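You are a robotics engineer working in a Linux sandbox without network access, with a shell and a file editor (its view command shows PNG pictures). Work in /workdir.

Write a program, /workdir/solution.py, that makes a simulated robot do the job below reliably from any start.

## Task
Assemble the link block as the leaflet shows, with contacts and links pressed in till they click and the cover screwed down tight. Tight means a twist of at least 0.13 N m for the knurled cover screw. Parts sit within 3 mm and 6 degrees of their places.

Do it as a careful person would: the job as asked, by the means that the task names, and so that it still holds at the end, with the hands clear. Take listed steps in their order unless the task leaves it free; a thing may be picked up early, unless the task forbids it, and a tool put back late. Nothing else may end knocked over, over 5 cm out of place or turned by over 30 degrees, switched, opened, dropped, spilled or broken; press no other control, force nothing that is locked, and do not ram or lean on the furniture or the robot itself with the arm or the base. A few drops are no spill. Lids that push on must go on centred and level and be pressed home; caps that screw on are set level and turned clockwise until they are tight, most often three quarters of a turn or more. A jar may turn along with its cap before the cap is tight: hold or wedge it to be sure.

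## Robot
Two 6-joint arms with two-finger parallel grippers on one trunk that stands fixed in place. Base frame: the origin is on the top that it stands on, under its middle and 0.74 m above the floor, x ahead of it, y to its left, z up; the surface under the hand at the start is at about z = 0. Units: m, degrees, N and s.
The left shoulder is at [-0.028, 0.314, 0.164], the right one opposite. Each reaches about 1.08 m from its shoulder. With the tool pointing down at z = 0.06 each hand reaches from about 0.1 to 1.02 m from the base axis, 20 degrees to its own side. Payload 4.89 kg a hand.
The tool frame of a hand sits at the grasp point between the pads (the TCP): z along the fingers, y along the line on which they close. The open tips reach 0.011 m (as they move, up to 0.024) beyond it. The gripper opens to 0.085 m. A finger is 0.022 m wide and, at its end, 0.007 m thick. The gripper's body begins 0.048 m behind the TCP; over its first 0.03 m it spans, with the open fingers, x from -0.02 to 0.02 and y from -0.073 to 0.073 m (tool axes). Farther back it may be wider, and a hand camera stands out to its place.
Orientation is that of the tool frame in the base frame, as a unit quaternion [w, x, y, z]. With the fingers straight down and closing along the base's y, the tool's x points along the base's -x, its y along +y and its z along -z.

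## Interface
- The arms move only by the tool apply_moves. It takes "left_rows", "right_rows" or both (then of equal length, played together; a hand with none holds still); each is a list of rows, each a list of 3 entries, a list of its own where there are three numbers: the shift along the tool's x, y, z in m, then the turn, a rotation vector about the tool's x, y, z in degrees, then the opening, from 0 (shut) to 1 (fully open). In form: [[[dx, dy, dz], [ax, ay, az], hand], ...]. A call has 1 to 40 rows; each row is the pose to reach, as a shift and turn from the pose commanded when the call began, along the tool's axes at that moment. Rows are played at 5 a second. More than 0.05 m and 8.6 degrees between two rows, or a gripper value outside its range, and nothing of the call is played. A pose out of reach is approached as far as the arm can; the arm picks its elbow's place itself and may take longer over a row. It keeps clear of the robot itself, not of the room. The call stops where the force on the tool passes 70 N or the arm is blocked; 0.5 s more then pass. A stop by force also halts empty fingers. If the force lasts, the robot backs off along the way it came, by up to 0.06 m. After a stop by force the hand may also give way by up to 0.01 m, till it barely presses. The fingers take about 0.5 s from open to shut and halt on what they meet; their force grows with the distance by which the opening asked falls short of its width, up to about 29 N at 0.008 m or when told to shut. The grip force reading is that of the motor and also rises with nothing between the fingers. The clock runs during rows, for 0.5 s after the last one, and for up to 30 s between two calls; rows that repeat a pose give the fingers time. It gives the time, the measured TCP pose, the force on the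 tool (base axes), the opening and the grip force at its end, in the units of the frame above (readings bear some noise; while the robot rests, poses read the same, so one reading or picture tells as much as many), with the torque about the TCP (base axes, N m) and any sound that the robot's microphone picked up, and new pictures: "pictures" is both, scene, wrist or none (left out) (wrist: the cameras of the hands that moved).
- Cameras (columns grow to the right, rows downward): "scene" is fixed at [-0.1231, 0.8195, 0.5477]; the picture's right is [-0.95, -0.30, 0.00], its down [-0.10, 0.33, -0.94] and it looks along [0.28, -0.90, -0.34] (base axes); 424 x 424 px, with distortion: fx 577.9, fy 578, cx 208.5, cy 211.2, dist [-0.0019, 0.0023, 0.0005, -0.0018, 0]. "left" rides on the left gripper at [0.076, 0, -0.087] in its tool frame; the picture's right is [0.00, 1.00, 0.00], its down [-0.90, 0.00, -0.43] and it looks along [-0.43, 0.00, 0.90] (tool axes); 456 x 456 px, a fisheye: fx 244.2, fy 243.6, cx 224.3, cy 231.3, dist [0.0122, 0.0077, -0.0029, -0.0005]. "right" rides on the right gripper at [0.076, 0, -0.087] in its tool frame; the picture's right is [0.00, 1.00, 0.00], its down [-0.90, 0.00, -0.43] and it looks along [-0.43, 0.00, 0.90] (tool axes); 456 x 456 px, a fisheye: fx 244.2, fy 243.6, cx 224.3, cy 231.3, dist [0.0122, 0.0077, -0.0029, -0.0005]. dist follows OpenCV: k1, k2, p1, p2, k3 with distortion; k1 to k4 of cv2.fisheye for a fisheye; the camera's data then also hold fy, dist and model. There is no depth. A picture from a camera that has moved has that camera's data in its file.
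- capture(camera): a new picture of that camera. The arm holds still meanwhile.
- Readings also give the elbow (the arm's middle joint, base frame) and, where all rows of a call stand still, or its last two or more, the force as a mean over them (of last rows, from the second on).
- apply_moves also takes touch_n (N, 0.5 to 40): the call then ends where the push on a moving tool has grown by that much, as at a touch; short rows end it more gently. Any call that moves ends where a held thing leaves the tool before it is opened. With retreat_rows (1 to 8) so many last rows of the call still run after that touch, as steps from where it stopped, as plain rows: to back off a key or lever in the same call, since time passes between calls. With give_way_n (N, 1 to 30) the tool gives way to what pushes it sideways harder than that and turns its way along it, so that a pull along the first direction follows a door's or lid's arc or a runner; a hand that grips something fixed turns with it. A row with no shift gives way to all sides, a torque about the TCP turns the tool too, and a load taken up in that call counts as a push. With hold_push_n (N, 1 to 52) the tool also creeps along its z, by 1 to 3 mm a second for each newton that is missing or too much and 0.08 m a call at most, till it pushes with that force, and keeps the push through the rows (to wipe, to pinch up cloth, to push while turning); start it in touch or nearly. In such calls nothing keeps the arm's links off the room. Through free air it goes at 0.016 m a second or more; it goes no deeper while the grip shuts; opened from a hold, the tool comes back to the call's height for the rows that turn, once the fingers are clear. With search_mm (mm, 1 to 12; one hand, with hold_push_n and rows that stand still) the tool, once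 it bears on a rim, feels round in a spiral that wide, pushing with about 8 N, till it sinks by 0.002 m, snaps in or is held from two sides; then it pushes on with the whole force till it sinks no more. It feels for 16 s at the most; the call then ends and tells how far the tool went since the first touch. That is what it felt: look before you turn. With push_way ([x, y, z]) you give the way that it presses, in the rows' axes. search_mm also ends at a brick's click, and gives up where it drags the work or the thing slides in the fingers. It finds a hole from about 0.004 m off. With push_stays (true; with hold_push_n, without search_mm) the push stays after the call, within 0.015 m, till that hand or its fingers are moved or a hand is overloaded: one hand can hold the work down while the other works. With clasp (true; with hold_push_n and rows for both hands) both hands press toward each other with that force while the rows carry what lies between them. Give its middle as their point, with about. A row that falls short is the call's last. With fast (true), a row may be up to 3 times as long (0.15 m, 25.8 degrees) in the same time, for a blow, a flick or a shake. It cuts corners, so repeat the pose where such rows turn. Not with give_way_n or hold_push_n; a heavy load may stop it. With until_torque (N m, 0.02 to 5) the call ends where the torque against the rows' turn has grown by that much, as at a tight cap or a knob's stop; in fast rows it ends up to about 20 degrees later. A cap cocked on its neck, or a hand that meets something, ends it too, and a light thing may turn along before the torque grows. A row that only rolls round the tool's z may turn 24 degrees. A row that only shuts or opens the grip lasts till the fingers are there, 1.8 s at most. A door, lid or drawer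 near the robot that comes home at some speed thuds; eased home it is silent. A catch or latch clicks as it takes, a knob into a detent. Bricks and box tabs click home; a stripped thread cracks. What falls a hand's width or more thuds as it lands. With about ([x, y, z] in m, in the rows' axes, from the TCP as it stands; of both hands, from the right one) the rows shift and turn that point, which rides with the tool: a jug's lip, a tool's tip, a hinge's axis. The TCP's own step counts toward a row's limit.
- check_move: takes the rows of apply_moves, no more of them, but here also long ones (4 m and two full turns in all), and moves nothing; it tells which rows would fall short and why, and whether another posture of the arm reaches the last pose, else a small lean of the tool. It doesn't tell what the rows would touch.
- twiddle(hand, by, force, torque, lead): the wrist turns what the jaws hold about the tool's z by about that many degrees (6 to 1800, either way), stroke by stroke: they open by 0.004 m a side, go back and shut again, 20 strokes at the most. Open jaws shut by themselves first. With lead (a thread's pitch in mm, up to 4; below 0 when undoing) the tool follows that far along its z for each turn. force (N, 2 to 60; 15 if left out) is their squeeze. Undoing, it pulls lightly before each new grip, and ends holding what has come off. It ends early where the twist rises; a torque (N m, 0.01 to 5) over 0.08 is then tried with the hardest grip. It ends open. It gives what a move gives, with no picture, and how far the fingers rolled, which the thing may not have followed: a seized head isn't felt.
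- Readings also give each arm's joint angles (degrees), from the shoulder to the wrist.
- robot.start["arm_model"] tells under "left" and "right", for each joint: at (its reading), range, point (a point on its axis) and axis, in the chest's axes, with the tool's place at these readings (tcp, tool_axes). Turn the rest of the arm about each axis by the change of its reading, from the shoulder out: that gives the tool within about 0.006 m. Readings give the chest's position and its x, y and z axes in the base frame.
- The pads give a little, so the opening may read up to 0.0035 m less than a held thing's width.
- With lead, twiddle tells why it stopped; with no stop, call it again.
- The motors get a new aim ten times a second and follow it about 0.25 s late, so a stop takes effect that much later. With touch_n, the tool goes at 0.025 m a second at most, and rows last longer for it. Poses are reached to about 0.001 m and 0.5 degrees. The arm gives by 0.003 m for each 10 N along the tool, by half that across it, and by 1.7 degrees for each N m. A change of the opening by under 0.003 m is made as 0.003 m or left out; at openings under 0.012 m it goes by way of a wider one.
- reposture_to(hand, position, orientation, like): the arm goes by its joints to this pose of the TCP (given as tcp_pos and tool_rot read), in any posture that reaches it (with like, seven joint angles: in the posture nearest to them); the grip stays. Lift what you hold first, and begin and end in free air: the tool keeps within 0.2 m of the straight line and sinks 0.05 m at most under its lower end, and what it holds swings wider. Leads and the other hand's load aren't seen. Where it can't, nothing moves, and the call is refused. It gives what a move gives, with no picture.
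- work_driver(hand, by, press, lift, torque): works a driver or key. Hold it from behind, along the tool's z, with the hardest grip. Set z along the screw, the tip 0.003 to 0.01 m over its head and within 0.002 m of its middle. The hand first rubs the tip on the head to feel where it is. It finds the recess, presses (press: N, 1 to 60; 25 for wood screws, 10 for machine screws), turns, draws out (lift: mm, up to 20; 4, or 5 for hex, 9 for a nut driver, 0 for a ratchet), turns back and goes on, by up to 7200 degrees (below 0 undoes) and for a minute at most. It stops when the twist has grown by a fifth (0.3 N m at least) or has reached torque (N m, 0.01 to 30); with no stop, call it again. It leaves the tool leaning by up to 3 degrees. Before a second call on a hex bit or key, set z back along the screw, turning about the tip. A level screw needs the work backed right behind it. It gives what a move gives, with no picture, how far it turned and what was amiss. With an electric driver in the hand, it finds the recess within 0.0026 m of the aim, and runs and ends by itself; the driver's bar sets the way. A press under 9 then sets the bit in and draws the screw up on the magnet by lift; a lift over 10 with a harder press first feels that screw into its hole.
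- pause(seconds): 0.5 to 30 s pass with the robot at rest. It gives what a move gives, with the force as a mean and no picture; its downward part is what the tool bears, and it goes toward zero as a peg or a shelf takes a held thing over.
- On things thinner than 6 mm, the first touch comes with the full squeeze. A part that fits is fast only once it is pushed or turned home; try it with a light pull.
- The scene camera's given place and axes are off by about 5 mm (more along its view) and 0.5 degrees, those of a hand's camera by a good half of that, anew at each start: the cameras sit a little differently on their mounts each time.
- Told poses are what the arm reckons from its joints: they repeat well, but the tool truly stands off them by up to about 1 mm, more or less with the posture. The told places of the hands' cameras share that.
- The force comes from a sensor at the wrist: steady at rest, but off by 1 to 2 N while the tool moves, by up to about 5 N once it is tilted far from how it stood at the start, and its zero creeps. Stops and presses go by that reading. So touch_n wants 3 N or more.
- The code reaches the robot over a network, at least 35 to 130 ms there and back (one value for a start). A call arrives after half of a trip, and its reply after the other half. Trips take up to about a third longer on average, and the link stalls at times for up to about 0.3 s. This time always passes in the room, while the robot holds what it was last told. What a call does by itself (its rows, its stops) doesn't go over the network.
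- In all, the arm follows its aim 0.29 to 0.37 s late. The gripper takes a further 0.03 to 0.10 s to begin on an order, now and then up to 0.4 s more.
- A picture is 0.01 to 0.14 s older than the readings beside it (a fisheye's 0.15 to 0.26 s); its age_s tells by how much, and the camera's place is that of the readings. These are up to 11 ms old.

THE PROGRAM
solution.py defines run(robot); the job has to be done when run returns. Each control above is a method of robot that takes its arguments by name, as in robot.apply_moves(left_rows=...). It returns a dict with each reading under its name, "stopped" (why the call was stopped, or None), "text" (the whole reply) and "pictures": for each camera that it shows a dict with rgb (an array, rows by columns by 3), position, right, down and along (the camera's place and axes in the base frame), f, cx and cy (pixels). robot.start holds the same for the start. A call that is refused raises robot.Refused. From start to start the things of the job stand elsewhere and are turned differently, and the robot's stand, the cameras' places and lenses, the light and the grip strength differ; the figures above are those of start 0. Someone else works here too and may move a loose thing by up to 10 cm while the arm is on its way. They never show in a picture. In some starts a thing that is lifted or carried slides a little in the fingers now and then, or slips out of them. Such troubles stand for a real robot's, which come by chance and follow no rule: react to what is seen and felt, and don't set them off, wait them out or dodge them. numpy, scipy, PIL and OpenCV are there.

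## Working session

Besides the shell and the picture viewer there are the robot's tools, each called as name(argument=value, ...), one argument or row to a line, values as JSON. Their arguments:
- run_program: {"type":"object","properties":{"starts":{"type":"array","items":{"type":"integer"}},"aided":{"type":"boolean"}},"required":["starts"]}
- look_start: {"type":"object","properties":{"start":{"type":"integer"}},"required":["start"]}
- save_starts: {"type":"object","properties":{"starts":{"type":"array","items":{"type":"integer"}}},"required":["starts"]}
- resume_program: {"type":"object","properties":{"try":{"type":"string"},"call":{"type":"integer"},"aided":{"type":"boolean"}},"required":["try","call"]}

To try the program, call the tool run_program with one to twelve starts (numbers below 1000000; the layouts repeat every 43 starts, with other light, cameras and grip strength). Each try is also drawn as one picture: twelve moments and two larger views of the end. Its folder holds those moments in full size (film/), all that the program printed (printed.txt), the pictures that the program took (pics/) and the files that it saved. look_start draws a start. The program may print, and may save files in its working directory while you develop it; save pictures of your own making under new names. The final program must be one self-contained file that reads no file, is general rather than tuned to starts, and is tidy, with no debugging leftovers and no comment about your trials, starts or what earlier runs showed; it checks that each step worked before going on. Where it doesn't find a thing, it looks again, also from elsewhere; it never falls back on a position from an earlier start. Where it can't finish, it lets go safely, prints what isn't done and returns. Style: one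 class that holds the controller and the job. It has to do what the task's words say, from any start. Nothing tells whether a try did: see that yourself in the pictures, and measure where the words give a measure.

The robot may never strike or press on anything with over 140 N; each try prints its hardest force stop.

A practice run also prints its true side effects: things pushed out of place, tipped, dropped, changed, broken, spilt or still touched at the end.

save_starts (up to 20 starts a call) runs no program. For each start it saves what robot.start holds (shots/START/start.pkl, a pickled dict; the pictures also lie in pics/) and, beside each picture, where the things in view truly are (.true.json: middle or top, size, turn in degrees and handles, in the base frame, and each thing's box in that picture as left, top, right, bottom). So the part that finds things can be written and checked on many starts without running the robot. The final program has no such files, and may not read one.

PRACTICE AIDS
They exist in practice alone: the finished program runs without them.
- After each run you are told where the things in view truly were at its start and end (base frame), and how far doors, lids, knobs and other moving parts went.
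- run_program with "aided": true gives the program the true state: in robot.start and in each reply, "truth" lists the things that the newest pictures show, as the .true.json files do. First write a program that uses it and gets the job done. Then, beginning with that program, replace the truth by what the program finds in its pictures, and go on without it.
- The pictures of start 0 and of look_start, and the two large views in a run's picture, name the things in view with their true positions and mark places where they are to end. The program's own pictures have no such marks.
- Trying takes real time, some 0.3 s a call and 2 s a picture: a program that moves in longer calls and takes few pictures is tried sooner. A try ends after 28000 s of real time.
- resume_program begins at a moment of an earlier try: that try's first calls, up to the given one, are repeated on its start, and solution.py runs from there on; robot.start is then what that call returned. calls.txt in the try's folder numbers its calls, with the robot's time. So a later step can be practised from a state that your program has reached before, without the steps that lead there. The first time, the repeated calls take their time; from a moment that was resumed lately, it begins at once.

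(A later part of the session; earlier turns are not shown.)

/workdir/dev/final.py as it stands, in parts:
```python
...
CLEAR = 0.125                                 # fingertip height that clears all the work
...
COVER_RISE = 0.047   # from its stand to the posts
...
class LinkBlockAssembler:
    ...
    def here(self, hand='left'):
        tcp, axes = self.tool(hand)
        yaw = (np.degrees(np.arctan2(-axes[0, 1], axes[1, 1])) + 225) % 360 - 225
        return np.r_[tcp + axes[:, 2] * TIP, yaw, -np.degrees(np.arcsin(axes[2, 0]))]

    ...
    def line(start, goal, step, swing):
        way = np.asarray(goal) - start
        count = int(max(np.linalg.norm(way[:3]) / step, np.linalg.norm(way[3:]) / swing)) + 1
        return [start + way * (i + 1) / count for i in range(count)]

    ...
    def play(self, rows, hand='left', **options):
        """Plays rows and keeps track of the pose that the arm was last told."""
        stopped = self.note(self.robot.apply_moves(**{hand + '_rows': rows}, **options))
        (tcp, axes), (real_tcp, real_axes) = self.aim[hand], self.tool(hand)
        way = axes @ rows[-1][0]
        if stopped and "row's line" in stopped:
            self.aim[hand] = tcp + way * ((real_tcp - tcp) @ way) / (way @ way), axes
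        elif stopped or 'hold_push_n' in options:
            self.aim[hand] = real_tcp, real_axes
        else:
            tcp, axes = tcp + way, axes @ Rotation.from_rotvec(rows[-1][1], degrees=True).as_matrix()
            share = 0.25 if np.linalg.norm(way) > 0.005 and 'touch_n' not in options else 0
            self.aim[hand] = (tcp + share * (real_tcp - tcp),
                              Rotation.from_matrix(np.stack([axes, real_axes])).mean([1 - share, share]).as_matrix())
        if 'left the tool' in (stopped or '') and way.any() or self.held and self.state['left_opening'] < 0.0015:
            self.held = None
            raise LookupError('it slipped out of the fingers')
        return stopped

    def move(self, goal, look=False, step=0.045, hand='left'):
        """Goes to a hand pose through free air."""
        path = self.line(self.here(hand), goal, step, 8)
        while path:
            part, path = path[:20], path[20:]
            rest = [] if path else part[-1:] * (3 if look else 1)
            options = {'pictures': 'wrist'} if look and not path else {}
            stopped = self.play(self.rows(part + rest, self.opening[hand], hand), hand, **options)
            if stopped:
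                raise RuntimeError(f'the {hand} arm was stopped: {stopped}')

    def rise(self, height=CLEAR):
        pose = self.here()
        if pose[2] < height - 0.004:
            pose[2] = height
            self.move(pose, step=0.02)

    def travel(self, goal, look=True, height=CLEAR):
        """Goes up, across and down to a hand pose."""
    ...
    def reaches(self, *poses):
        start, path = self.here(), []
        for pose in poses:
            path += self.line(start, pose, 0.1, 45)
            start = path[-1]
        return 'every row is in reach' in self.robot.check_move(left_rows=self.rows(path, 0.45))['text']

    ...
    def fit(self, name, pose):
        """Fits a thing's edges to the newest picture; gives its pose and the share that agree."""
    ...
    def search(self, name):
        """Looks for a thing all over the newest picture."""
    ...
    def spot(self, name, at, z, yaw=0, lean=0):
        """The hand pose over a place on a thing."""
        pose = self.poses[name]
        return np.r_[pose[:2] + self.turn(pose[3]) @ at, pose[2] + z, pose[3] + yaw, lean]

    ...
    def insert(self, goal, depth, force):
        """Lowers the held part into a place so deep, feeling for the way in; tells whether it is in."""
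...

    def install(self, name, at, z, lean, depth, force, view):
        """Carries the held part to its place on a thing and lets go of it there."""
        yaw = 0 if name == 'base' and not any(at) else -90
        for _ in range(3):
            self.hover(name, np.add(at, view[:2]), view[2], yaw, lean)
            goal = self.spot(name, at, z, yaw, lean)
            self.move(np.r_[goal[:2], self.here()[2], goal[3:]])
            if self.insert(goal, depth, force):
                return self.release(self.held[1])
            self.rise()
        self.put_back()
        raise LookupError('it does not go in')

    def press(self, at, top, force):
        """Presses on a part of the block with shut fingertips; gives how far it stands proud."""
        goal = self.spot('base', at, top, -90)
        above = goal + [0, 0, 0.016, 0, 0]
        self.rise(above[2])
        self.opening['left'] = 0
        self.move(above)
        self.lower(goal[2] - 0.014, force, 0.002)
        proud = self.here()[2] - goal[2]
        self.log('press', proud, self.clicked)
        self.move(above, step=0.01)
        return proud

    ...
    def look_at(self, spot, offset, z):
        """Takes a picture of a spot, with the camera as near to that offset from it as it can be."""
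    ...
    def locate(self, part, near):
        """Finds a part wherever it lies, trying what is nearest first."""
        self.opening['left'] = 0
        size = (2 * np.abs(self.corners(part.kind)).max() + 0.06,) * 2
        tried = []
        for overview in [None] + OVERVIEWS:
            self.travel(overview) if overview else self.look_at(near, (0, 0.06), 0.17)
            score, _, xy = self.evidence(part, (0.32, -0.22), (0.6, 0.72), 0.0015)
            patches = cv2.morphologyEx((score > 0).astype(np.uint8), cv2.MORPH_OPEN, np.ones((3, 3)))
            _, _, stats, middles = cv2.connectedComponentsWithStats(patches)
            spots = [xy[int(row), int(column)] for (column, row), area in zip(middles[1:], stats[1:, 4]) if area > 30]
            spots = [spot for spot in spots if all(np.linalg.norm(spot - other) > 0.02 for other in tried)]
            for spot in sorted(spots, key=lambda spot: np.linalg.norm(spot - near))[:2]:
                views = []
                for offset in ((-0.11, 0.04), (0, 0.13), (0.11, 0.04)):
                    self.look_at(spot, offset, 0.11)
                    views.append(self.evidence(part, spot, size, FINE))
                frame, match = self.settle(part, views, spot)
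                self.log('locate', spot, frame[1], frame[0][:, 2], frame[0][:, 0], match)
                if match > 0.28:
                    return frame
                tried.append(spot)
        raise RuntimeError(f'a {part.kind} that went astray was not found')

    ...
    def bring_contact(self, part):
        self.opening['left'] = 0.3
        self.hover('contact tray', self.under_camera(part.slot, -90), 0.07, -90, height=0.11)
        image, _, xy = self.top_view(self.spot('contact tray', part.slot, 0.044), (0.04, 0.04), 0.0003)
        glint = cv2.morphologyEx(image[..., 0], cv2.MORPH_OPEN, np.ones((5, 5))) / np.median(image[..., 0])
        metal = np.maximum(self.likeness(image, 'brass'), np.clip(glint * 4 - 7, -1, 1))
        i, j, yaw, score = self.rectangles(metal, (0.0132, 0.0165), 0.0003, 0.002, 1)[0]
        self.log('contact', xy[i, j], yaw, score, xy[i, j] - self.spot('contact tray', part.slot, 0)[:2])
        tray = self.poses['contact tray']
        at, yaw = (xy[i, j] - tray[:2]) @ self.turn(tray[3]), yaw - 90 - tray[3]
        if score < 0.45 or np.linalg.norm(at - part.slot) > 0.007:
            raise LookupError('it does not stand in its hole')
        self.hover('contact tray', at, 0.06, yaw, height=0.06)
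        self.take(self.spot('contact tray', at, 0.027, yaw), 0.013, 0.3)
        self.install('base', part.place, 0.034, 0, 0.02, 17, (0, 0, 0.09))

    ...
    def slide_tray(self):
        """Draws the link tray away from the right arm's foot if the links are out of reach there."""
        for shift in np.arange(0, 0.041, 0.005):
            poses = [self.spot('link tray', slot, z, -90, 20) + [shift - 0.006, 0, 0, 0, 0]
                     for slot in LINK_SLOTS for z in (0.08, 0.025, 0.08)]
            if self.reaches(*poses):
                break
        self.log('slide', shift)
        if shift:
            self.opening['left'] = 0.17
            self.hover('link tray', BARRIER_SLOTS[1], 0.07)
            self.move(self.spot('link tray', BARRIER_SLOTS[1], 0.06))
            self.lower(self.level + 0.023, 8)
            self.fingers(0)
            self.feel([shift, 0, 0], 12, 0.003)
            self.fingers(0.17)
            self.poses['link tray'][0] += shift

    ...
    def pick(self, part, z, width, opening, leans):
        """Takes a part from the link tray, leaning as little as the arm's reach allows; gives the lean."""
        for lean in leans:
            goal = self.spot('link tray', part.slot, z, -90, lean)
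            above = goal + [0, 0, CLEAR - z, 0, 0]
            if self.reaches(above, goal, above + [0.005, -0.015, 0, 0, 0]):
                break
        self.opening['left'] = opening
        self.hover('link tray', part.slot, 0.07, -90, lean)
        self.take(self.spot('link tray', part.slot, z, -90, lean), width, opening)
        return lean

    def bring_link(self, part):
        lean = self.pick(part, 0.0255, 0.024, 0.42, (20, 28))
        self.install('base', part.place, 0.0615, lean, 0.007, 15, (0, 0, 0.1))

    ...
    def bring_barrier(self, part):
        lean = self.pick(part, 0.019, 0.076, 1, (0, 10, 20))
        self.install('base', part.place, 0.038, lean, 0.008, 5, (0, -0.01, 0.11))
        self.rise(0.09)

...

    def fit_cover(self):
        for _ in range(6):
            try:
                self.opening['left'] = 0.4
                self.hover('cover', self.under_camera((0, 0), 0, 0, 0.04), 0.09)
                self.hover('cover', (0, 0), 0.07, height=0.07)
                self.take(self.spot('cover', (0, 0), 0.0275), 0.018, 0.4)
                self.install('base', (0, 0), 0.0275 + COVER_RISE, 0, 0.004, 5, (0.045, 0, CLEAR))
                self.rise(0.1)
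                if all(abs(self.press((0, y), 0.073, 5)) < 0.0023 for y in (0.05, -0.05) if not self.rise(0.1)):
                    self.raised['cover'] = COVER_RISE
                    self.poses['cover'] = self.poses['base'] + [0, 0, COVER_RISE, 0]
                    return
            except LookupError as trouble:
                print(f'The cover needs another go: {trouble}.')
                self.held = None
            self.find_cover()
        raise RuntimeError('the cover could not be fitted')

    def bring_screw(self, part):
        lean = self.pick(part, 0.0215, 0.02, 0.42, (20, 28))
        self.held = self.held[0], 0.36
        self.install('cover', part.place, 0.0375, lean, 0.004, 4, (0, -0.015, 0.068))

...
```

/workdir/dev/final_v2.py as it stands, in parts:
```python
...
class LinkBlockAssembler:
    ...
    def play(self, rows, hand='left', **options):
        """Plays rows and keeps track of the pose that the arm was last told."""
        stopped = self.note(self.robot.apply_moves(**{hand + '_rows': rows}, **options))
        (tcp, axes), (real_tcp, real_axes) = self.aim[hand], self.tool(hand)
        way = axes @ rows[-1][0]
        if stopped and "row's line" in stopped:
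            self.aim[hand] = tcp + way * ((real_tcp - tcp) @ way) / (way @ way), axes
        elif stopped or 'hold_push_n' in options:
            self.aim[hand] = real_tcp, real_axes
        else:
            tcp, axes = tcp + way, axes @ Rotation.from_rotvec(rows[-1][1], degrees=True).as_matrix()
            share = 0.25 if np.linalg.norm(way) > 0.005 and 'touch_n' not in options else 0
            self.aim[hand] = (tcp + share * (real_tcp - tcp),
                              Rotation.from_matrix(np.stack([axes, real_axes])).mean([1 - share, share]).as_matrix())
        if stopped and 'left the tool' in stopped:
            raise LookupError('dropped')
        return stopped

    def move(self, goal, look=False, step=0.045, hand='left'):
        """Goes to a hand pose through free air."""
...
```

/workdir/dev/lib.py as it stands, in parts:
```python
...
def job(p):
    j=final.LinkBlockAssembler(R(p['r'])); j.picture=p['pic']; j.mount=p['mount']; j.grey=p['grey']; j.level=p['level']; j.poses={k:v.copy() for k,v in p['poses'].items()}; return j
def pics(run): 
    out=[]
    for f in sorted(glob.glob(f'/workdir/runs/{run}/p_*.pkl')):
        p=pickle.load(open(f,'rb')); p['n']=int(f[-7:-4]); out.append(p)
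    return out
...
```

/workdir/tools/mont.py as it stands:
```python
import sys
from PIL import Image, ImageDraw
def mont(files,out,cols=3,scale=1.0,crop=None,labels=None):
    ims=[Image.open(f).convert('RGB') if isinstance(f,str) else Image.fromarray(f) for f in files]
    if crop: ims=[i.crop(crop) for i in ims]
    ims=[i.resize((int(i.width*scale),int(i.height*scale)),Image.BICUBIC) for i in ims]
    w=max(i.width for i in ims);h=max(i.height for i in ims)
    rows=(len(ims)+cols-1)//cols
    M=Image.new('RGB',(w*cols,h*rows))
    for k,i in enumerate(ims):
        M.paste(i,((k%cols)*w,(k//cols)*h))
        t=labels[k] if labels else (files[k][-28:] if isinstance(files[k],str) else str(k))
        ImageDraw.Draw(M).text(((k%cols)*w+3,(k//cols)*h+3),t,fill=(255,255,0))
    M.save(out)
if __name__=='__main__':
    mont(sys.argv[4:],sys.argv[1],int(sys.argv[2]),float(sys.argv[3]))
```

View /workdir/v/a.png

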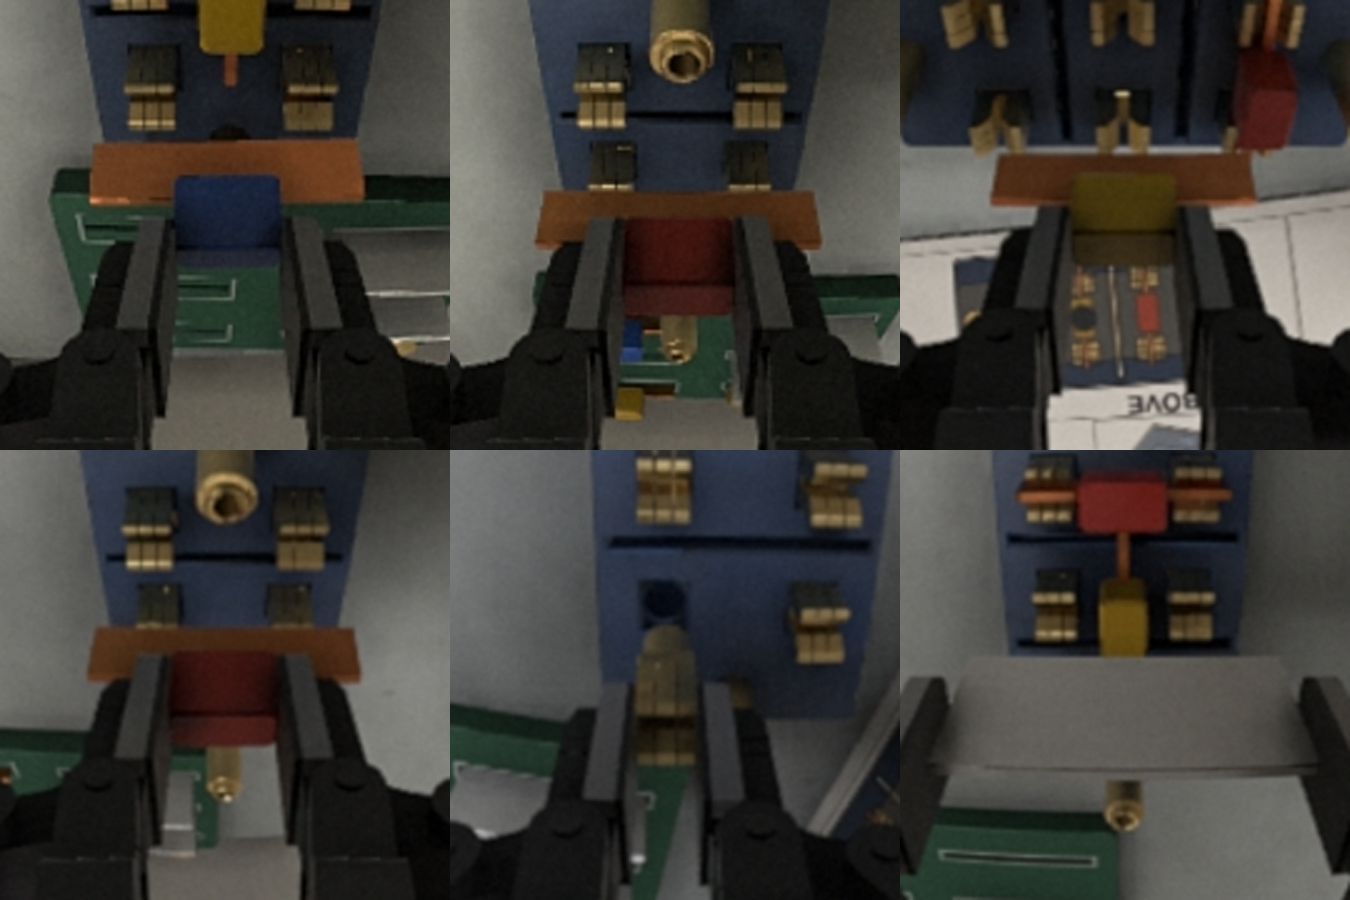

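```bash
cd /workdir && python3 - <<'E'
import re
s=open('dev/final.py').read()
def rep(a,b,n=1):
    global s
    assert s.count(a)==n,(a,s.count(a))
    s=s.replace(a,b)
# play / move
rep("""        if 'left the tool' in (stopped or '') and way.any() or self.held and self.state['left_opening'] < 0.0015:
            self.held = None""","""        if self.held and ('left the tool' in (stopped or '') or self.state['left_opening'] < 0.0015):
            self.held = None""")
rep("""            if stopped:
                raise RuntimeError(f'the {hand} arm was stopped: {stopped}')
""","""            if stopped and 'left the tool' in stopped:
                path = self.line(self.here(hand), goal, step, 8)
            elif stopped:
                raise RuntimeError(f'the {hand} arm was stopped: {stopped}')
""")
rep("""    def install(self, name, at, z, lean, depth, force, view):
        \"\"\"Carries the held part to its place on a thing and lets go of it there.\"\"\"
        yaw = 0 if name == 'base' and not any(at) else -90
        for _ in range(3):
""","""    def install(self, name, at, z, yaw, lean, depth, force, view):
        \"\"\"Carries the held part to its place on a thing and lets go of it there.\"\"\"
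        for _ in range(3):
""")
rep("self.install('base', part.place, 0.034, 0, 0.02, 17, (0, 0, 0.09))","self.install('base', part.place, 0.034, -90, 0, 0.02, 17, (0, 0, 0.09))")
rep("self.install('base', part.place, 0.0615, lean, 0.007, 15, (0, 0, 0.1))","self.install('base', part.place, 0.0615, -90, lean, 0.007, 15, (0, 0, 0.1))")
rep("self.install('base', part.place, 0.038, lean, 0.008, 5, (0, -0.01, 0.11))","self.install('base', part.place, 0.038, -90, lean, 0.008, 5, (0, -0.01, 0.11))")
rep("self.install('base', (0, 0), 0.0275 + COVER_RISE, 0, 0.004, 5, (0.045, 0, CLEAR))","self.install('base', (0, 0), 0.0275 + COVER_RISE, 0, 0, 0.004, 5, (0.045, 0, CLEAR))")
rep("""        lean = self.pick(part, 0.0215, 0.02, 0.42, (20, 28))
        self.held = self.held[0], 0.36
        self.install('cover', part.place, 0.0375, lean, 0.004, 4, (0, -0.015, 0.068))""","""        lean = self.pick(part, 0.0215, 0.02, 0.38, (20, 28))
        self.install('cover', part.place, 0.0375, -90, lean, 0.004, 4, (0, -0.015, 0.068))""")
rep("""    def press(self, at, top, force):
        \"\"\"Presses on a part of the block with shut fingertips; gives how far it stands proud.\"\"\"
        goal = self.spot('base', at, top, -90)
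        above = goal + [0, 0, 0.016, 0, 0]
        self.rise(above[2])
        self.opening['left'] = 0
        self.move(above)
""","""    def press(self, at, top, force):
        \"\"\"Presses on a part of the block with shut fingertips; gives how far it stands proud.\"\"\"
        goal = self.spot('base', at, top, -90)
        above = goal + [0, 0, 0.016, 0, 0]
        self.rise(above[2])
        self.opening['left'] = 0
        self.travel(above, look=False, height=above[2] + 0.012 * self.raised['cover'] / COVER_RISE)
""") if 0 else None
rep("""                self.rise(0.1)
                if all(abs(self.press((0, y), 0.073, 5)) < 0.0023 for y in (0.05, -0.05) if not self.rise(0.1)):
""","""                if self.cover_lies_flat():
""")
rep("""    def fit_cover(self):
""","""    def cover_lies_flat(self):
        for y in (0.05, -0.05):
            self.rise(0.1)
            self.move(self.spot('base', (0, y), 0.1, -90))
            if abs(self.press((0, y), 0.073, 5)) > 0.0023:
                return False
        return True

    def fit_cover(self):
""")
rep("""            self.travel(overview) if overview else self.look_at(near, (0, 0.06), 0.17)
""","""            if overview:
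                self.travel(overview)
            else:
                self.look_at(near, (0, 0.06), 0.17)
""")
rep("+ [shift - 0.006, 0, 0, 0, 0]","+ [shift - 0.012, -0.003, 0, 0, 0]")
rep("if self.reaches(above, goal, above + [0.005, -0.015, 0, 0, 0]):","if self.reaches(above, goal - [0.004, 0.002, 0.002, 0, 0], above + [0.005, -0.015, 0, 0, 0]):")
open('dev/final.py','w').write(s)
E
grep -n "0.42, (20\|0.36" dev/final_v2.py | head; cat dev/final.py dev/tail.py > solution.py
```

```text
32:OVERVIEWS = [(0.36, -0.2, 0.23, 0, 0), (0.34, -0.08, 0.28, 0, 0),
353:                image, shown, _ = self.top_view(np.array([0.3, -0.2, 0]), (0.36, 0.6), 0.004)
582:        self.fingers(0.36)
590:        self.opening['left'] = 0.36
```

run_program(
  starts=[2,13,10,14,15,16,17,18],
  aided=true,
)

```text
start 2: the program ran to its end; ended at 885 s after 309 calls; force stops 0; side effects: none; picture: runs/031_start2/film.png
truly, at the start (base frame, m): blue contact base middle [0.343, -0.25, 0.036], turned -99.0 degrees; white phase barrier middle [0.321, -0.399, 0.027], turned -97.0 degrees; white phase barrier middle [0.315, -0.441, 0.027], turned -97.0 degrees; amber clear cover middle [0.231, -0.238, 0.032], turned -85.0 degrees; heavy fork contact middle [0.164, -0.034, 0.024], turned -36.0 degrees; heavy fork contact middle [0.183, -0.097, 0.024], turned -94.0 degrees; heavy fork contact middle [0.221, -0.016, 0.024], turned -62.0 degrees; heavy fork contact middle [0.241, -0.079, 0.024], turned -45.0 degrees; heavy fork contact middle [0.278, 0.002, 0.024], turned -51.0 degrees; heavy fork contact middle [0.298, -0.061, 0.024], turned -31.0 degrees; red blade link middle [0.214, -0.432, 0.023], turned -97.0 degrees; yellow blade link middle [0.208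, -0.478, 0.023], turned -97.0 degrees; blue blade link middle [0.219, -0.386, 0.023], turned -97.0 degrees; knurled cover screw middle [0.284, -0.485, 0.018], turned 33.0 degrees; knurled cover screw middle [0.337, -0.492, 0.018], turned 53.0 degrees; link block leaflet middle [0.569, -0.246, 0.133], turned -75.0 degrees
truly, at the end (base frame, m): blue contact base middle [0.342, -0.25, 0.036], turned -99.0 degrees; white phase barrier middle [0.345, -0.23, 0.046], turned -99.0 degrees; white phase barrier middle [0.339, -0.269, 0.046], turned -99.0 degrees; amber clear cover middle [0.342, -0.249, 0.079], turned -99.0 degrees; heavy fork contact middle [0.314, -0.286, 0.031], turned -99.0 degrees; heavy fork contact middle [0.32, -0.246, 0.031], turned -99.0 degrees; heavy fork contact middle [0.326, -0.207, 0.031], turned -99.0 degrees; red blade link middle [0.348, -0.21, 0.05], turned -99.0 degrees; yellow blade link middle [0.342, -0.25, 0.05], turned -99.0 degrees; blue blade link middle [0.336, -0.289, 0.05], turned -99.0 degrees; knurled cover screw middle [0.353, -0.181, 0.074], turned -44.0 degrees; knurled cover screw middle [0.331, -0.319, 0.074], turned -10.0 degrees; link block leaflet middle [0.569, -0.246, 0.133], turned -75.0 degrees; green kit board middle [0.231, -0.238, 0.011], turned -85.0 degrees; green kit board middle [0.228, -0.049, 0.008], turned -72.0 degrees; green kit board middle [0.266, -0.438, 0.008], turned -97.0 degrees
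The link block is assembled.

start 13: the program ran to its end; ended at 819 s after 305 calls; force stops 0; side effects: none; picture: runs/031_start13/film.png
truly, at the start (base frame, m): blue contact base middle [0.33, -0.244, 0.036], turned -95.0 degrees; white phase barrier middle [0.387, -0.393, 0.027], turned -98.0 degrees; white phase barrier middle [0.381, -0.435, 0.027], turned -98.0 degrees; amber clear cover middle [0.179, -0.212, 0.032], turned -93.0 degrees; heavy fork contact middle [0.274, -0.006, 0.024], turned -61.0 degrees; heavy fork contact middle [0.264, -0.071, 0.024], turned -120.0 degrees; heavy fork contact middle [0.334, -0.015, 0.024], turned -88.0 degrees; heavy fork contact middle [0.324, -0.08, 0.024], turned -71.0 degrees; heavy fork contact middle [0.393, -0.023, 0.024], turned -77.0 degrees; heavy fork contact middle [0.383, -0.089, 0.024], turned -57.0 degrees; red blade link middle [0.279, -0.425, 0.023], turned -98.0 degrees; yellow blade link middle [0.273, -0.47, 0.023], turned -98.0 degrees; blue blade link middle [0.286, -0.379, 0.023], turned -98.0 degrees; knurled cover screw middle [0.349, -0.479, 0.018], turned 32.0 degrees; knurled cover screw middle [0.402, -0.486, 0.018], turned 53.0 degrees; green kit board middle [0.333, -0.432, 0.008], turned -98.0 degrees
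truly, at the end (base frame, m): blue contact base middle [0.33, -0.243, 0.036], turned -95.0 degrees; white phase barrier middle [0.332, -0.224, 0.046], turned -95.0 degrees; white phase barrier middle [0.328, -0.263, 0.046], turned -95.0 degrees; amber clear cover middle [0.33, -0.244, 0.079], turned -95.0 degrees; heavy fork contact middle [0.304, -0.281, 0.031], turned -95.0 degrees; heavy fork contact middle [0.308, -0.241, 0.031], turned -95.0 degrees; heavy fork contact middle [0.311, -0.202, 0.031], turned -95.0 degrees; heavy fork contact middle [0.355, -0.206, 0.031], turned -95.0 degrees; red blade link middle [0.333, -0.204, 0.05], turned -95.0 degrees; yellow blade link middle [0.33, -0.243, 0.05], turned -95.0 degrees; blue blade link middle [0.326, -0.283, 0.05], turned -95.0 degrees; knurled cover screw middle [0.336, -0.174, 0.074], turned 17.0 degrees; knurled cover screw middle [0.323, -0.313, 0.074], turned 37.0 degrees; link block leaflet middle [0.58, -0.228, 0.133], turned -94.0 degrees; green kit board middle [0.329, -0.046, 0.008], turned -99.0 degrees; green kit board middle [0.179, -0.212, 0.011], turned -93.0 degrees
The link block is assembled.

start 10: the program ran to its end; ended at 888 s after 339 calls; force stops 0; side effects: none; picture: runs/031_start10/film.png
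truly, at the start (base frame, m): blue contact base middle [0.377, -0.238, 0.036], turned -71.0 degrees; white phase barrier middle [0.354, -0.381, 0.027], turned -81.0 degrees; white phase barrier middle [0.361, -0.422, 0.027], turned -81.0 degrees; amber clear cover middle [0.234, -0.25, 0.032], turned -88.0 degrees; heavy fork contact middle [0.256, 0.008, 0.024], turned -53.0 degrees; heavy fork contact middle [0.256, -0.058, 0.024], turned -111.0 degrees; heavy fork contact middle [0.316, 0.008, 0.024], turned -80.0 degrees; heavy fork contact middle [0.316, -0.058, 0.024], turned -62.0 degrees; heavy fork contact middle [0.376, 0.008, 0.024], turned -68.0 degrees; heavy fork contact middle [0.376, -0.058, 0.024], turned -49.0 degrees; red blade link middle [0.261, -0.443, 0.023], turned -81.0 degrees; yellow blade link middle [0.269, -0.488, 0.023], turned -81.0 degrees; blue blade link middle [0.254, -0.397, 0.023], turned -81.0 degrees; knurled cover screw middle [0.343, -0.474, 0.018], turned 49.0 degrees; knurled cover screw middle [0.397, -0.465, 0.018], turned 70.0 degrees; green kit board middle [0.316, -0.025, 0.008], turned -90.0 degrees
truly, at the end (base frame, m): blue contact base middle [0.377, -0.237, 0.036], turned -72.0 degrees; white phase barrier middle [0.371, -0.218, 0.046], turned -71.0 degrees; white phase barrier middle [0.384, -0.255, 0.046], turned -71.0 degrees; amber clear cover middle [0.378, -0.237, 0.079], turned -72.0 degrees; heavy fork contact middle [0.369, -0.281, 0.031], turned -71.0 degrees; heavy fork contact middle [0.357, -0.244, 0.031], turned -71.0 degrees; heavy fork contact middle [0.344, -0.206, 0.031], turned -71.0 degrees; red blade link middle [0.365, -0.199, 0.05], turned -71.0 degrees; yellow blade link middle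 [0.377, -0.237, 0.05], turned -72.0 degrees; blue blade link middle [0.39, -0.274, 0.05], turned -72.0 degrees; knurled cover screw middle [0.355, -0.17, 0.074], turned 38.0 degrees; knurled cover screw middle [0.4, -0.303, 0.074], turned 40.0 degrees; link block leaflet middle [0.561, -0.216, 0.133], turned -89.0 degrees; green kit board middle [0.234, -0.25, 0.011], turned -88.0 degrees; green kit board middle [0.321, -0.023, 0.008], turned -90.0 degrees; green kit board middle [0.317, -0.434, 0.008], turned -81.0 degrees
A contact needs another go: it slipped out of the fingers.
The link block is assembled.

start 14: the program ran to its end; ended at 921 s after 325 calls; force stops 0; side effects: none; picture: runs/031_start14/film.png
truly, at the start (base frame, m): blue contact base middle [0.386, -0.247, 0.036], turned -96.0 degrees; white phase barrier middle [0.31, -0.399, 0.027], turned -97.0 degrees; white phase barrier middle [0.305, -0.44, 0.027], turned -97.0 degrees; amber clear cover middle [0.207, -0.203, 0.032], turned -85.0 degrees; heavy fork contact middle [0.224, -0.001, 0.024], turned -53.0 degrees; heavy fork contact middle [0.224, -0.067, 0.024], turned -111.0 degrees; heavy fork contact middle [0.284, 0.0, 0.024], turned -80.0 degrees; heavy fork contact middle [0.284, -0.066, 0.024], turned -62.0 degrees; heavy fork contact middle [0.344, 0.0, 0.024], turned -68.0 degrees; heavy fork contact middle [0.344, -0.066, 0.024], turned -48.0 degrees; red blade link middle [0.203, -0.432, 0.023], turned -97.0 degrees; yellow blade link middle [0.198, -0.478, 0.023], turned -97.0 degrees; blue blade link middle [0.209, -0.387, 0.023], turned -97.0 degrees; knurled cover screw middle [0.274, -0.485, 0.018], turned 33.0 degrees; knurled cover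 screw middle [0.327, -0.491, 0.018], turned 54.0 degrees; link block leaflet middle [0.594, -0.176, 0.133], turned -86.0 degrees
truly, at the end (base frame, m): blue contact base middle [0.384, -0.246, 0.036], turned -96.0 degrees; white phase barrier middle [0.386, -0.226, 0.046], turned -97.0 degrees; white phase barrier middle [0.382, -0.266, 0.046], turned -96.0 degrees; amber clear cover middle [0.384, -0.246, 0.079], turned -96.0 degrees; heavy fork contact middle [0.358, -0.283, 0.031], turned -96.0 degrees; heavy fork contact middle [0.363, -0.244, 0.031], turned -96.0 degrees; heavy fork contact middle [0.367, -0.204, 0.031], turned -96.0 degrees; heavy fork contact middle [0.411, -0.209, 0.031], turned -96.0 degrees; red blade link middle [0.389, -0.206, 0.05], turned -96.0 degrees; yellow blade link middle [0.384, -0.246, 0.05], turned -96.0 degrees; blue blade link middle [0.38, -0.286, 0.05], turned -96.0 degrees; knurled cover screw middle [0.392, -0.176, 0.074], turned 15.0 degrees; knurled cover screw middle [0.377, -0.316, 0.074], turned 14.0 degrees; link block leaflet middle [0.594, -0.176, 0.133], turned -86.0 degrees; green kit board middle [0.207, -0.203, 0.011], turned -85.0 degrees; green kit board middle [0.284, -0.033, 0.008], turned -90.0 degrees
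The link block is assembled.

start 15: the program ran to its end; ended at 849 s after 321 calls; force stops 0; side effects: none; picture: runs/031_start15/film.png
truly, at the start (base frame, m): blue contact base middle [0.321, -0.251, 0.036], turned -85.0 degrees; white phase barrier middle [0.365, -0.393, 0.027], turned -85.0 degrees; white phase barrier middle [0.368, -0.435, 0.027], turned -85.0 degrees; amber clear cover middle [0.209, -0.242, 0.032], turned -92.0 degrees; heavy fork contact middle [0.268, 0.038, 0.024], turned -49.0 degrees; heavy fork contact middle [0.273, -0.028, 0.024], turned -107.0 degrees; heavy fork contact middle [0.328, 0.042, 0.024], turned -76.0 degrees; heavy fork contact middle [0.333, -0.024, 0.024], turned -58.0 degrees; heavy fork contact middle [0.388, 0.046, 0.024], turned -64.0 degrees; heavy fork contact middle [0.393, -0.02, 0.024], turned -44.0 degrees; red blade link middle [0.267, -0.447, 0.023], turned -85.0 degrees; yellow blade link middle [0.271, -0.493, 0.023], turned -85.0 degrees; blue blade link middle [0.263, -0.401, 0.023], turned -85.0 degrees; knurled cover screw middle [0.346, -0.485, 0.018], turned 44.0 degrees; knurled cover screw middle [0.4, -0.481, 0.018], turned 65.0 degrees; link block leaflet middle [0.604, -0.209, 0.133], turned -87.0 degrees
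truly, at the end (base frame, m): blue contact base middle [0.321, -0.25, 0.036], turned -85.0 degrees; white phase barrier middle [0.319, -0.23, 0.046], turned -85.0 degrees; white phase barrier middle [0.322, -0.27, 0.046], turned -85.0 degrees; amber clear cover middle [0.321, -0.25, 0.079], turned -85.0 degrees; heavy fork contact middle [0.302, -0.292, 0.031], turned -86.0 degrees; heavy fork contact middle [0.299, -0.252, 0.031], turned -85.0 degrees; heavy fork contact middle [0.295, -0.212, 0.031], turned -86.0 degrees; red blade link middle [0.317, -0.21, 0.05], turned -85.0 degrees; yellow blade link middle [0.321, -0.25, 0.05], turned -85.0 degrees; blue blade link middle [0.324, -0.29, 0.05], turned -85.0 degrees; knurled cover screw middle [0.315, -0.18, 0.074], turned 27.0 degrees; knurled cover screw middle [0.327, -0.32, 0.074], turned 53.0 degrees; link block leaflet middle [0.604, -0.209, 0.133], turned -87.0 degrees; green kit board middle [0.209, -0.242, 0.011], turned -92.0 degrees; green kit board middle [0.33, 0.009, 0.008], turned -86.0 degrees; green kit board middle [0.318, -0.444, 0.008], turned -85.0 degrees
The link block is assembled.

start 16: the program ran to its end; ended at 80 s after 32 calls; force stops 0; side effects: none; picture: runs/031_start16/film.png
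truly, at the start (base frame, m): blue contact base middle [0.369, -0.235, 0.036], turned -70.0 degrees; white phase barrier middle [0.343, -0.387, 0.027], turned -95.0 degrees; white phase barrier middle [0.339, -0.429, 0.027], turned -95.0 degrees; amber clear cover middle [0.224, -0.245, 0.032], turned -90.0 degrees; heavy fork contact middle [0.159, -0.02, 0.024], turned -36.0 degrees; heavy fork contact middle [0.178, -0.083, 0.024], turned -94.0 degrees; heavy fork contact middle [0.216, -0.002, 0.024], turned -62.0 degrees; heavy fork contact middle [0.235, -0.065, 0.024], turned -45.0 degrees; heavy fork contact middle [0.273, 0.016, 0.024], turned -51.0 degrees; heavy fork contact middle [0.293, -0.047, 0.024], turned -31.0 degrees; red blade link middle [0.237, -0.424, 0.023], turned -95.0 degrees; yellow blade link middle [0.233, -0.47, 0.023], turned -95.0 degrees; blue blade link middle [0.241, -0.378, 0.023], turned -95.0 degrees; knurled cover screw middle [0.309, -0.475, 0.018], turned 35.0 degrees; knurled cover screw middle [0.363, -0.479, 0.018], turned 55.0 degrees; link block leaflet middle [0.581, -0.226, 0.133], turned -87.0 degrees
truly, at the end (base frame, m): blue contact base middle [0.369, -0.235, 0.036], turned -70.0 degrees; white phase barrier middle [0.343, -0.387, 0.027], turned -95.0 degrees; white phase barrier middle [0.339, -0.429, 0.027], turned -95.0 degrees; amber clear cover middle [0.224, -0.245, 0.032], turned -90.0 degrees; heavy fork contact middle [0.159, -0.02, 0.024], turned -36.0 degrees; heavy fork contact middle [0.178, -0.083, 0.024], turned -94.0 degrees; heavy fork contact middle [0.216, -0.002, 0.024], turned -62.0 degrees; heavy fork contact middle [0.235, -0.065, 0.024], turned -45.0 degrees; heavy fork contact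 middle [0.273, 0.016, 0.024], turned -51.0 degrees; heavy fork contact middle [0.293, -0.047, 0.024], turned -31.0 degrees; red blade link middle [0.237, -0.424, 0.023], turned -95.0 degrees; yellow blade link middle [0.233, -0.47, 0.023], turned -95.0 degrees; blue blade link middle [0.241, -0.378, 0.023], turned -95.0 degrees; knurled cover screw middle [0.309, -0.475, 0.018], turned 35.0 degrees; knurled cover screw middle [0.363, -0.479, 0.018], turned 55.0 degrees; link block leaflet middle [0.581, -0.226, 0.133], turned -87.0 degrees
Stopped, because the camera could not be calibrated on the base. Not done: finding the kit, contacts, links, barriers, cover, cover screws.

start 17: the program ran to its end; ended at 962 s after 326 calls; force stops 0; side effects: none; picture: runs/031_start17/film.png
truly, at the start (base frame, m): blue contact base middle [0.354, -0.224, 0.036], turned -123.0 degrees; white phase barrier middle [0.317, -0.38, 0.027], turned -83.0 degrees; white phase barrier middle [0.322, -0.422, 0.027], turned -83.0 degrees; amber clear cover middle [0.204, -0.21, 0.032], turned -94.0 degrees; heavy fork contact middle [0.144, 0.007, 0.024], turned -59.0 degrees; heavy fork contact middle [0.138, -0.059, 0.024], turned -117.0 degrees; heavy fork contact middle [0.204, 0.001, 0.024], turned -86.0 degrees; heavy fork contact middle [0.197, -0.065, 0.024], turned -68.0 degrees; heavy fork contact middle [0.264, -0.006, 0.024], turned -74.0 degrees; heavy fork contact middle [0.257, -0.071, 0.024], turned -54.0 degrees; red blade link middle [0.221, -0.439, 0.023], turned -83.0 degrees; yellow blade link middle [0.227, -0.484, 0.023], turned -83.0 degrees; blue blade link middle [0.216, -0.393, 0.023], turned -83.0 degrees; knurled cover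 screw middle [0.302, -0.473, 0.018], turned 47.0 degrees; knurled cover screw middle [0.356, -0.466, 0.018], turned 68.0 degrees; link block leaflet middle [0.558, -0.172, 0.133], turned -89.0 degrees
truly, at the end (base frame, m): blue contact base middle [0.347, -0.221, 0.036], turned -119.0 degrees; white phase barrier middle [0.356, -0.205, 0.046], turned -119.0 degrees; white phase barrier middle [0.337, -0.239, 0.046], turned -119.0 degrees; amber clear cover middle [0.347, -0.221, 0.079], turned -119.0 degrees; heavy fork contact middle [0.309, -0.246, 0.031], turned -119.0 degrees; heavy fork contact middle [0.328, -0.211, 0.031], turned -119.0 degrees; heavy fork contact middle [0.347, -0.176, 0.031], turned -118.0 degrees; red blade link middle [0.366, -0.186, 0.05], turned -119.0 degrees; yellow blade link middle [0.347, -0.221, 0.05], turned -118.0 degrees; blue blade link middle [0.328, -0.256, 0.05], turned -118.0 degrees; knurled cover screw middle [0.38, -0.16, 0.074], turned -59.0 degrees; knurled cover screw middle [0.313, -0.283, 0.074], turned 12.0 degrees; link block leaflet middle [0.558, -0.172, 0.133], turned -89.0 degrees; green kit board middle [0.204, -0.21, 0.011], turned -94.0 degrees; green kit board middle [0.199, -0.032, 0.008], turned -96.0 degrees; green kit board middle [0.272, -0.432, 0.008], turned -83.0 degrees
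The link block is assembled.

start 18: the program ran to its end; ended at 989 s after 390 calls; force stops 0; side effects: none; picture: runs/031_start18/film.png
truly, at the start (base frame, m): blue contact base middle [0.361, -0.214, 0.036], turned -87.0 degrees; white phase barrier middle [0.346, -0.401, 0.027], turned -87.0 degrees; white phase barrier middle [0.348, -0.443, 0.027], turned -87.0 degrees; amber clear cover middle [0.227, -0.197, 0.032], turned -106.0 degrees; heavy fork contact middle [0.17, 0.016, 0.024], turned -53.0 degrees; heavy fork contact middle [0.17, -0.05, 0.024], turned -111.0 degrees; heavy fork contact middle [0.23, 0.016, 0.024], turned -80.0 degrees; heavy fork contact middle [0.23, -0.05, 0.024], turned -62.0 degrees; heavy fork contact middle [0.29, 0.016, 0.024], turned -69.0 degrees; heavy fork contact middle [0.29, -0.05, 0.024], turned -49.0 degrees; red blade link middle [0.246, -0.452, 0.023], turned -87.0 degrees; yellow blade link middle [0.248, -0.498, 0.023], turned -87.0 degrees; blue blade link middle [0.244, -0.406, 0.023], turned -87.0 degrees; knurled cover screw middle [0.324, -0.492, 0.018], turned 43.0 degrees; knurled cover screw middle [0.378, -0.489, 0.018], turned 63.0 degrees; green kit board middle [0.3, -0.449, 0.008], turned -87.0 degrees
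truly, at the end (base frame, m): blue contact base middle [0.361, -0.215, 0.036], turned -87.0 degrees; white phase barrier middle [0.359, -0.195, 0.046], turned -87.0 degrees; white phase barrier middle [0.361, -0.235, 0.046], turned -87.0 degrees; amber clear cover middle [0.36, -0.215, 0.079], turned -87.0 degrees; heavy fork contact middle [0.341, -0.256, 0.031], turned -87.0 degrees; heavy fork contact middle [0.339, -0.216, 0.031], turned -87.0 degrees; heavy fork contact middle [0.337, -0.176, 0.031], turned -87.0 degrees; heavy fork contact middle [0.381, -0.174, 0.031], turned 93.0 degrees; red blade link middle [0.359, -0.175, 0.05], turned -87.0 degrees; yellow blade link middle [0.361, -0.215, 0.05], turned -87.0 degrees; blue blade link middle [0.363, -0.255, 0.05], turned -87.0 degrees; knurled cover screw middle [0.357, -0.145, 0.074], turned 35.0 degrees; knurled cover screw middle [0.364, -0.285, 0.074], turned 46.0 degrees; link block leaflet middle [0.579, -0.141, 0.133], turned -90.0 degrees; green kit board middle [0.227, -0.197, 0.011], turned -106.0 degrees; green kit board middle [0.229, -0.018, 0.008], turned -91.0 degrees
A contact needs another go: it slipped out of the fingers.
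A contact needs another go: it slipped out of the fingers.
The link block is assembled.
```

```bash
cd /workdir && ls runs/031_start2 | grep -v "^p_" ; cut -c1-220 runs/031_start16/log.txt | head -40; python3 - <<'E'
import sys; sys.path.insert(0,'/workdir/dev')
from lib import *
p=pics('031_start2')[-1]
for t in p['r']['truth'][:3]: print(t)
E
```

```text
calls.txt
film
film.png
log.txt
pics
printed.txt
solution.py
#1 t1.7 move<prepare [379.4  59.6 249.8] F [ 0.3 -0.5  0. ] o 0.0252 0.1  
#2 t3.2 move<prepare [379.5  59.2 249.8] F [ 0.3 -0.4 -0.1] o 0.0252 0.2  
#3 t5.4 move<prepare [379.6  59.3 249.8] F [ 0.4 -0.5  0.3] o 0.0252 0.1  
#4 t7.3 move<prepare [379.5  59.3 249.8] F [ 0.2 -0.7  0.1] o 0.0252 0.1  
#5 t9.8 move<travel<find [ 359.6 -200.1  229.7] F [0.1 0.3 0.1] o 0.0252 0.2  
   >> search base [ 0.364  -0.2385  0.006  19.785 ] 0.6921
#6 t12.1 move<travel<calibrate [ 407.6 -223.2  115.9] F [-0.2 -0.4  0.4] o 0.0252 0.2  
#7 t16.8 move<travel<calibrate [ 332.3 -250.2  115.8] F [ 0.3 -0.2 -0.7] o 0.0252 0.  
#8 t18.8 move<travel<calibrate [ 320.9 -254.6  115.5] F [ 0.8  0.3 -0.1] o 0.0252 0.  
#9 t20.1 move<rise<travel [ 320.9 -254.4  140.5] F [ 0.2 -0.2 -0.6] o 0.0252 0.  
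#10 t22.2 move<travel<calibrate [ 368.1 -237.7  146.2] F [-1.6 -1.2 -0.5] o 0.0252 0.1  
#11 t26.0 move<travel<calibrate [ 367.6 -247.   115.6] F [-0.4  0.1  0.8] o 0.0252 0.  
#12 t30.0 move<travel<calibrate [ 394.8 -227.3  115.8] F [-1.2 -0.9 -0.8] o 0.0252 0.  
#13 t31.1 move<rise<travel [ 394.8 -227.3  124.7] F [-0.9 -0.9 -1.1] o 0.0252 0.1  
#14 t33.3 move<travel<find [ 360.3 -199.7  229.7] F [ 0.4 -0.5 -0.5] o 0.0252 0.1  
   >> search base [ 0.3634 -0.2387  0.0058 19.7722] 0.6954
#15 t35.5 move<travel<calibrate [ 406.4 -222.9  115.5] F [-0.6  0.1  0.4] o 0.0252 0.  
#16 t40.2 move<travel<calibrate [ 331.6 -249.9  115.7] F [ 0.7 -0.3 -0.5] o 0.0252 0.1  
#17 t42.1 move<travel<calibrate [ 319.9 -254.6  116.3] F [ 0.4  0.  -0.2] o 0.0252 0.  
#18 t43.5 move<rise<travel [ 320.1 -254.5  140.2] F [ 0.1 -0.3 -1. ] o 0.0252 0.1  
#19 t45.6 move<travel<calibrate [ 367.8 -237.5  146.3] F [-1.3 -1.  -0.6] o 0.0252 0.1  
#20 t49.4 move<travel<calibrate [ 366.2 -247.4  116.2] F [ 0.4 -0.6  0.2] o 0.0252 0.1  
#21 t53.4 move<travel<calibrate [ 395.1 -227.4  115.6] F [-1.2 -0.8 -0.7] o 0.0252 0.1  
#22 t54.5 move<rise<travel [ 395.3 -227.5  125.1] F [-0.5 -0.7 -0.5] o 0.0252 0.1  
#23 t56.7 move<travel<find [ 360.2 -200.1  230. ] F [-0.1 -0.3 -0.9] o 0.0252 0.  
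   >> search base [ 0.3636 -0.2386  0.0059 19.9508] 0.6766
#24 t58.9 move<travel<calibrate [ 406.8 -222.8  115.7] F [-0.1 -0.4  0.2] o 0.0252 0.  
#25 t63.6 move<travel<calibrate [ 331.6 -249.6  115.9] F [ 0.5 -0.1 -0.4] o 0.0252 0.  
#26 t65.6 move<travel<calibrate [ 320.1 -254.   116. ] F [ 0.2 -0.5  0.6] o 0.0252 0.  
#27 t66.9 move<rise<travel [ 320.2 -253.7  140.2] F [-0.5 -0.6 -0.1] o 0.0252 0.  
#28 t69.1 move<travel<calibrate [ 367.7 -237.5  145.9] F [-1.6 -1.2 -0.3] o 0.0252 0.1  
#29 t72.8 move<travel<calibrate [ 366.4 -247.3  116.3] F [ 0.1 -0.2  0.6] o 0.0252 0.  
#30 t76.8 move<travel<calibrate [ 395.1 -227.7  115.4] F [-1.2 -0.5 -0.2] o 0.0252 0.1  
#31 t78.0 move<rise<travel [ 395.1 -227.8  124.8] F [-1.1 -1.  -0.6] o 0.0252 0.  
#32 t79.8 move<travel<withdraw [ 360.  -200.3  230.2] F [-0.2 -0.3 -0.9] o 0.0252 0.1  
{'name': 'blue contact base', 'centre': [0.342, -0.249, 0.036], 'size': [0.168, 0.088, 0.072], 'yaw': -99.0, 'tilt': 0, 'foot_top_z': [0.0, 0.073]}
{'name': 'white phase barrier', 'centre': [0.345, -0.23, 0.046], 'size': [0.003, 0.076, 0.042], 'yaw': -99.0, 'tilt': 0, 'foot_top_z': [0.025, 0.067]}
{'name': 'white phase barrier', 'centre': [0.339, -0.269, 0.046], 'size': [0.003, 0.076, 0.042], 'yaw': -99.0, 'tilt': 0, 'foot_top_z': [0.025, 0.067]}
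```

```bash
cd /workdir && cat > /tmp/a.py <<'E'
import sys; sys.path.insert(0,'/workdir/dev')
from lib import *
for p in pics('031_start16')[:6]:
    j=job(p); j.grey=pics('031_start16')[1]['grey']
    if 'base' in j.poses:
        print(p['n'],j.fit('base',j.poses['base']))
    j.log=lambda *a: print('   ',a)
    j.search('base')
E
python3 /tmp/a.py; grep -h ">> calibrate" runs/03[01]_*/log.txt | cut -c1-150; grep "confirm base" runs/031_start17/log.txt | cut -c1-100 | awk 'NR%2==1' | head -40
```

```text
    ('search', 'base', array([ 0.36, -0.24,  0.01, 19.79]), np.float64(0.6920798588611959))
6 (array([ 0.37, -0.24,  0.01, 19.69]), np.float64(0.8188130159826197))
    ('search', 'base', array([ 0.37, -0.24,  0.01, 19.7 ]), np.float64(0.8216818636213233))
8 (array([ 0.37, -0.23,  0.01, 19.74]), np.float64(0.7834485729089875))
    ('search', 'base', array([ 0.37, -0.23,  0.01, 19.9 ]), np.float64(0.5694017913040849))
10 (array([ 0.36, -0.23,  0.  , 19.7 ]), np.float64(0.12883435582822086))
    ('search', 'base', array([ 0.37, -0.23,  0.  , 19.72]), np.float64(0.8251618901040605))
11 (array([ 0.35, -0.23,  0.01, 19.78]), np.float64(0.02540962264951766))
    ('search', 'base', array([ 0.36, -0.23,  0.  , 19.5 ]), np.float64(0.5612900759880387))
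12 (array([ 0.37, -0.24,  0.01, 19.81]), np.float64(0.717055728090001))
    ('search', 'base', array([ 0.37, -0.24,  0.01, 19.72]), np.float64(0.6681114561800018))
   >> calibrate [ 0.0008 -0.004   0.0027 -0.1583  0.5503 -0.205   0.3779 -0.2378 -0.0007 18.7418] [0.2304 0.3399 0.3249 0.3661 0.2204]
   >> calibrate [-0.0005  0.0002  0.001  -0.0275  0.1151  0.0099  0.3302 -0.2424 -0.0001 -4.8735] [0.2265 0.3132 0.2462 0.3164 0.2642]
   >> calibrate [ 0.0002  0.0015 -0.0042 -0.2656  0.2592  0.2363  0.3851 -0.2457 -0.     -6.3336] [0.2289 0.2238 0.2894 0.2565 0.2251]
   >> calibrate [-0.0004  0.0022 -0.0002 -0.0083  0.0513  0.3934  0.3416 -0.2511 -0.0003 -9.1072] [0.2796 0.2673 0.2952 0.3133 0.213 ]
   >> calibrate [ 0.0006 -0.0038  0.0028 -0.0924  0.6248 -0.2537  0.3779 -0.2377 -0.0008 18.8203] [0.3265 0.2903 0.3848 0.4309 0.2561]
   >> calibrate [-0.0005  0.0002  0.001  -0.0275  0.1151  0.0099  0.3302 -0.2424 -0.0001 -4.8735] [0.2265 0.3132 0.2462 0.3164 0.2642]
   >> calibrate [ 0.0001  0.0014 -0.0043 -0.3232  0.294   0.1289  0.3851 -0.2457  0.0001 -6.224 ] [0.2571 0.2509 0.292  0.3023 0.2534]
   >> calibrate [ 0.0014 -0.0036  0.0049 -0.4742 -0.0472  0.0792  0.3206 -0.2505 -0.0005  4.7252] [0.2898 0.3004 0.2496 0.2991 0.2275]
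   >> calibrate [ -0.0003   0.0001  -0.0024  -0.2114   0.0633   0.0498   0.3531  -0.2237  -0.0007 -33.3283] [0.3456 0.3011 0.2975 0.3712 0.3857]
   >> calibrate [-0.0019  0.0002  0.0046 -0.1801  0.1209  0.301   0.3603 -0.2149 -0.0008  2.7441] [0.3013 0.3654 0.215  0.2623 0.2712]
   >> calibrate [-0.0002  0.0021 -0.0003 -0.0717 -0.0412  0.4508  0.3415 -0.2511 -0.0003 -9.2127] [0.2916 0.2993 0.2917 0.3429 0.2434]
   >> confirm base [  0.353   -0.2239  -0.0005 -33.2608] 0.4346
   >> confirm base [  0.3528  -0.2233  -0.0001 -33.3622] 0.6463
   >> confirm base [  0.3528  -0.2225  -0.0004 -33.4723] 0.5904
   >> confirm base [  0.3529  -0.2233  -0.0009 -33.1919] 0.4177
   >> confirm base [  0.353   -0.2228  -0.001  -33.3367] 0.5666
   >> confirm base [  0.3472  -0.2213  -0.0009 -28.6895] 0.5419
   >> confirm base [  0.3467  -0.2211  -0.     -28.8306] 0.6592
   >> confirm base [  0.3443  -0.2198  -0.0008 -28.7629] 0.3332
   >> confirm base [  0.3468  -0.2211  -0.0008 -28.7523] 0.5391
   >> confirm base [  0.347   -0.2212  -0.0009 -28.7363] 0.7664
```

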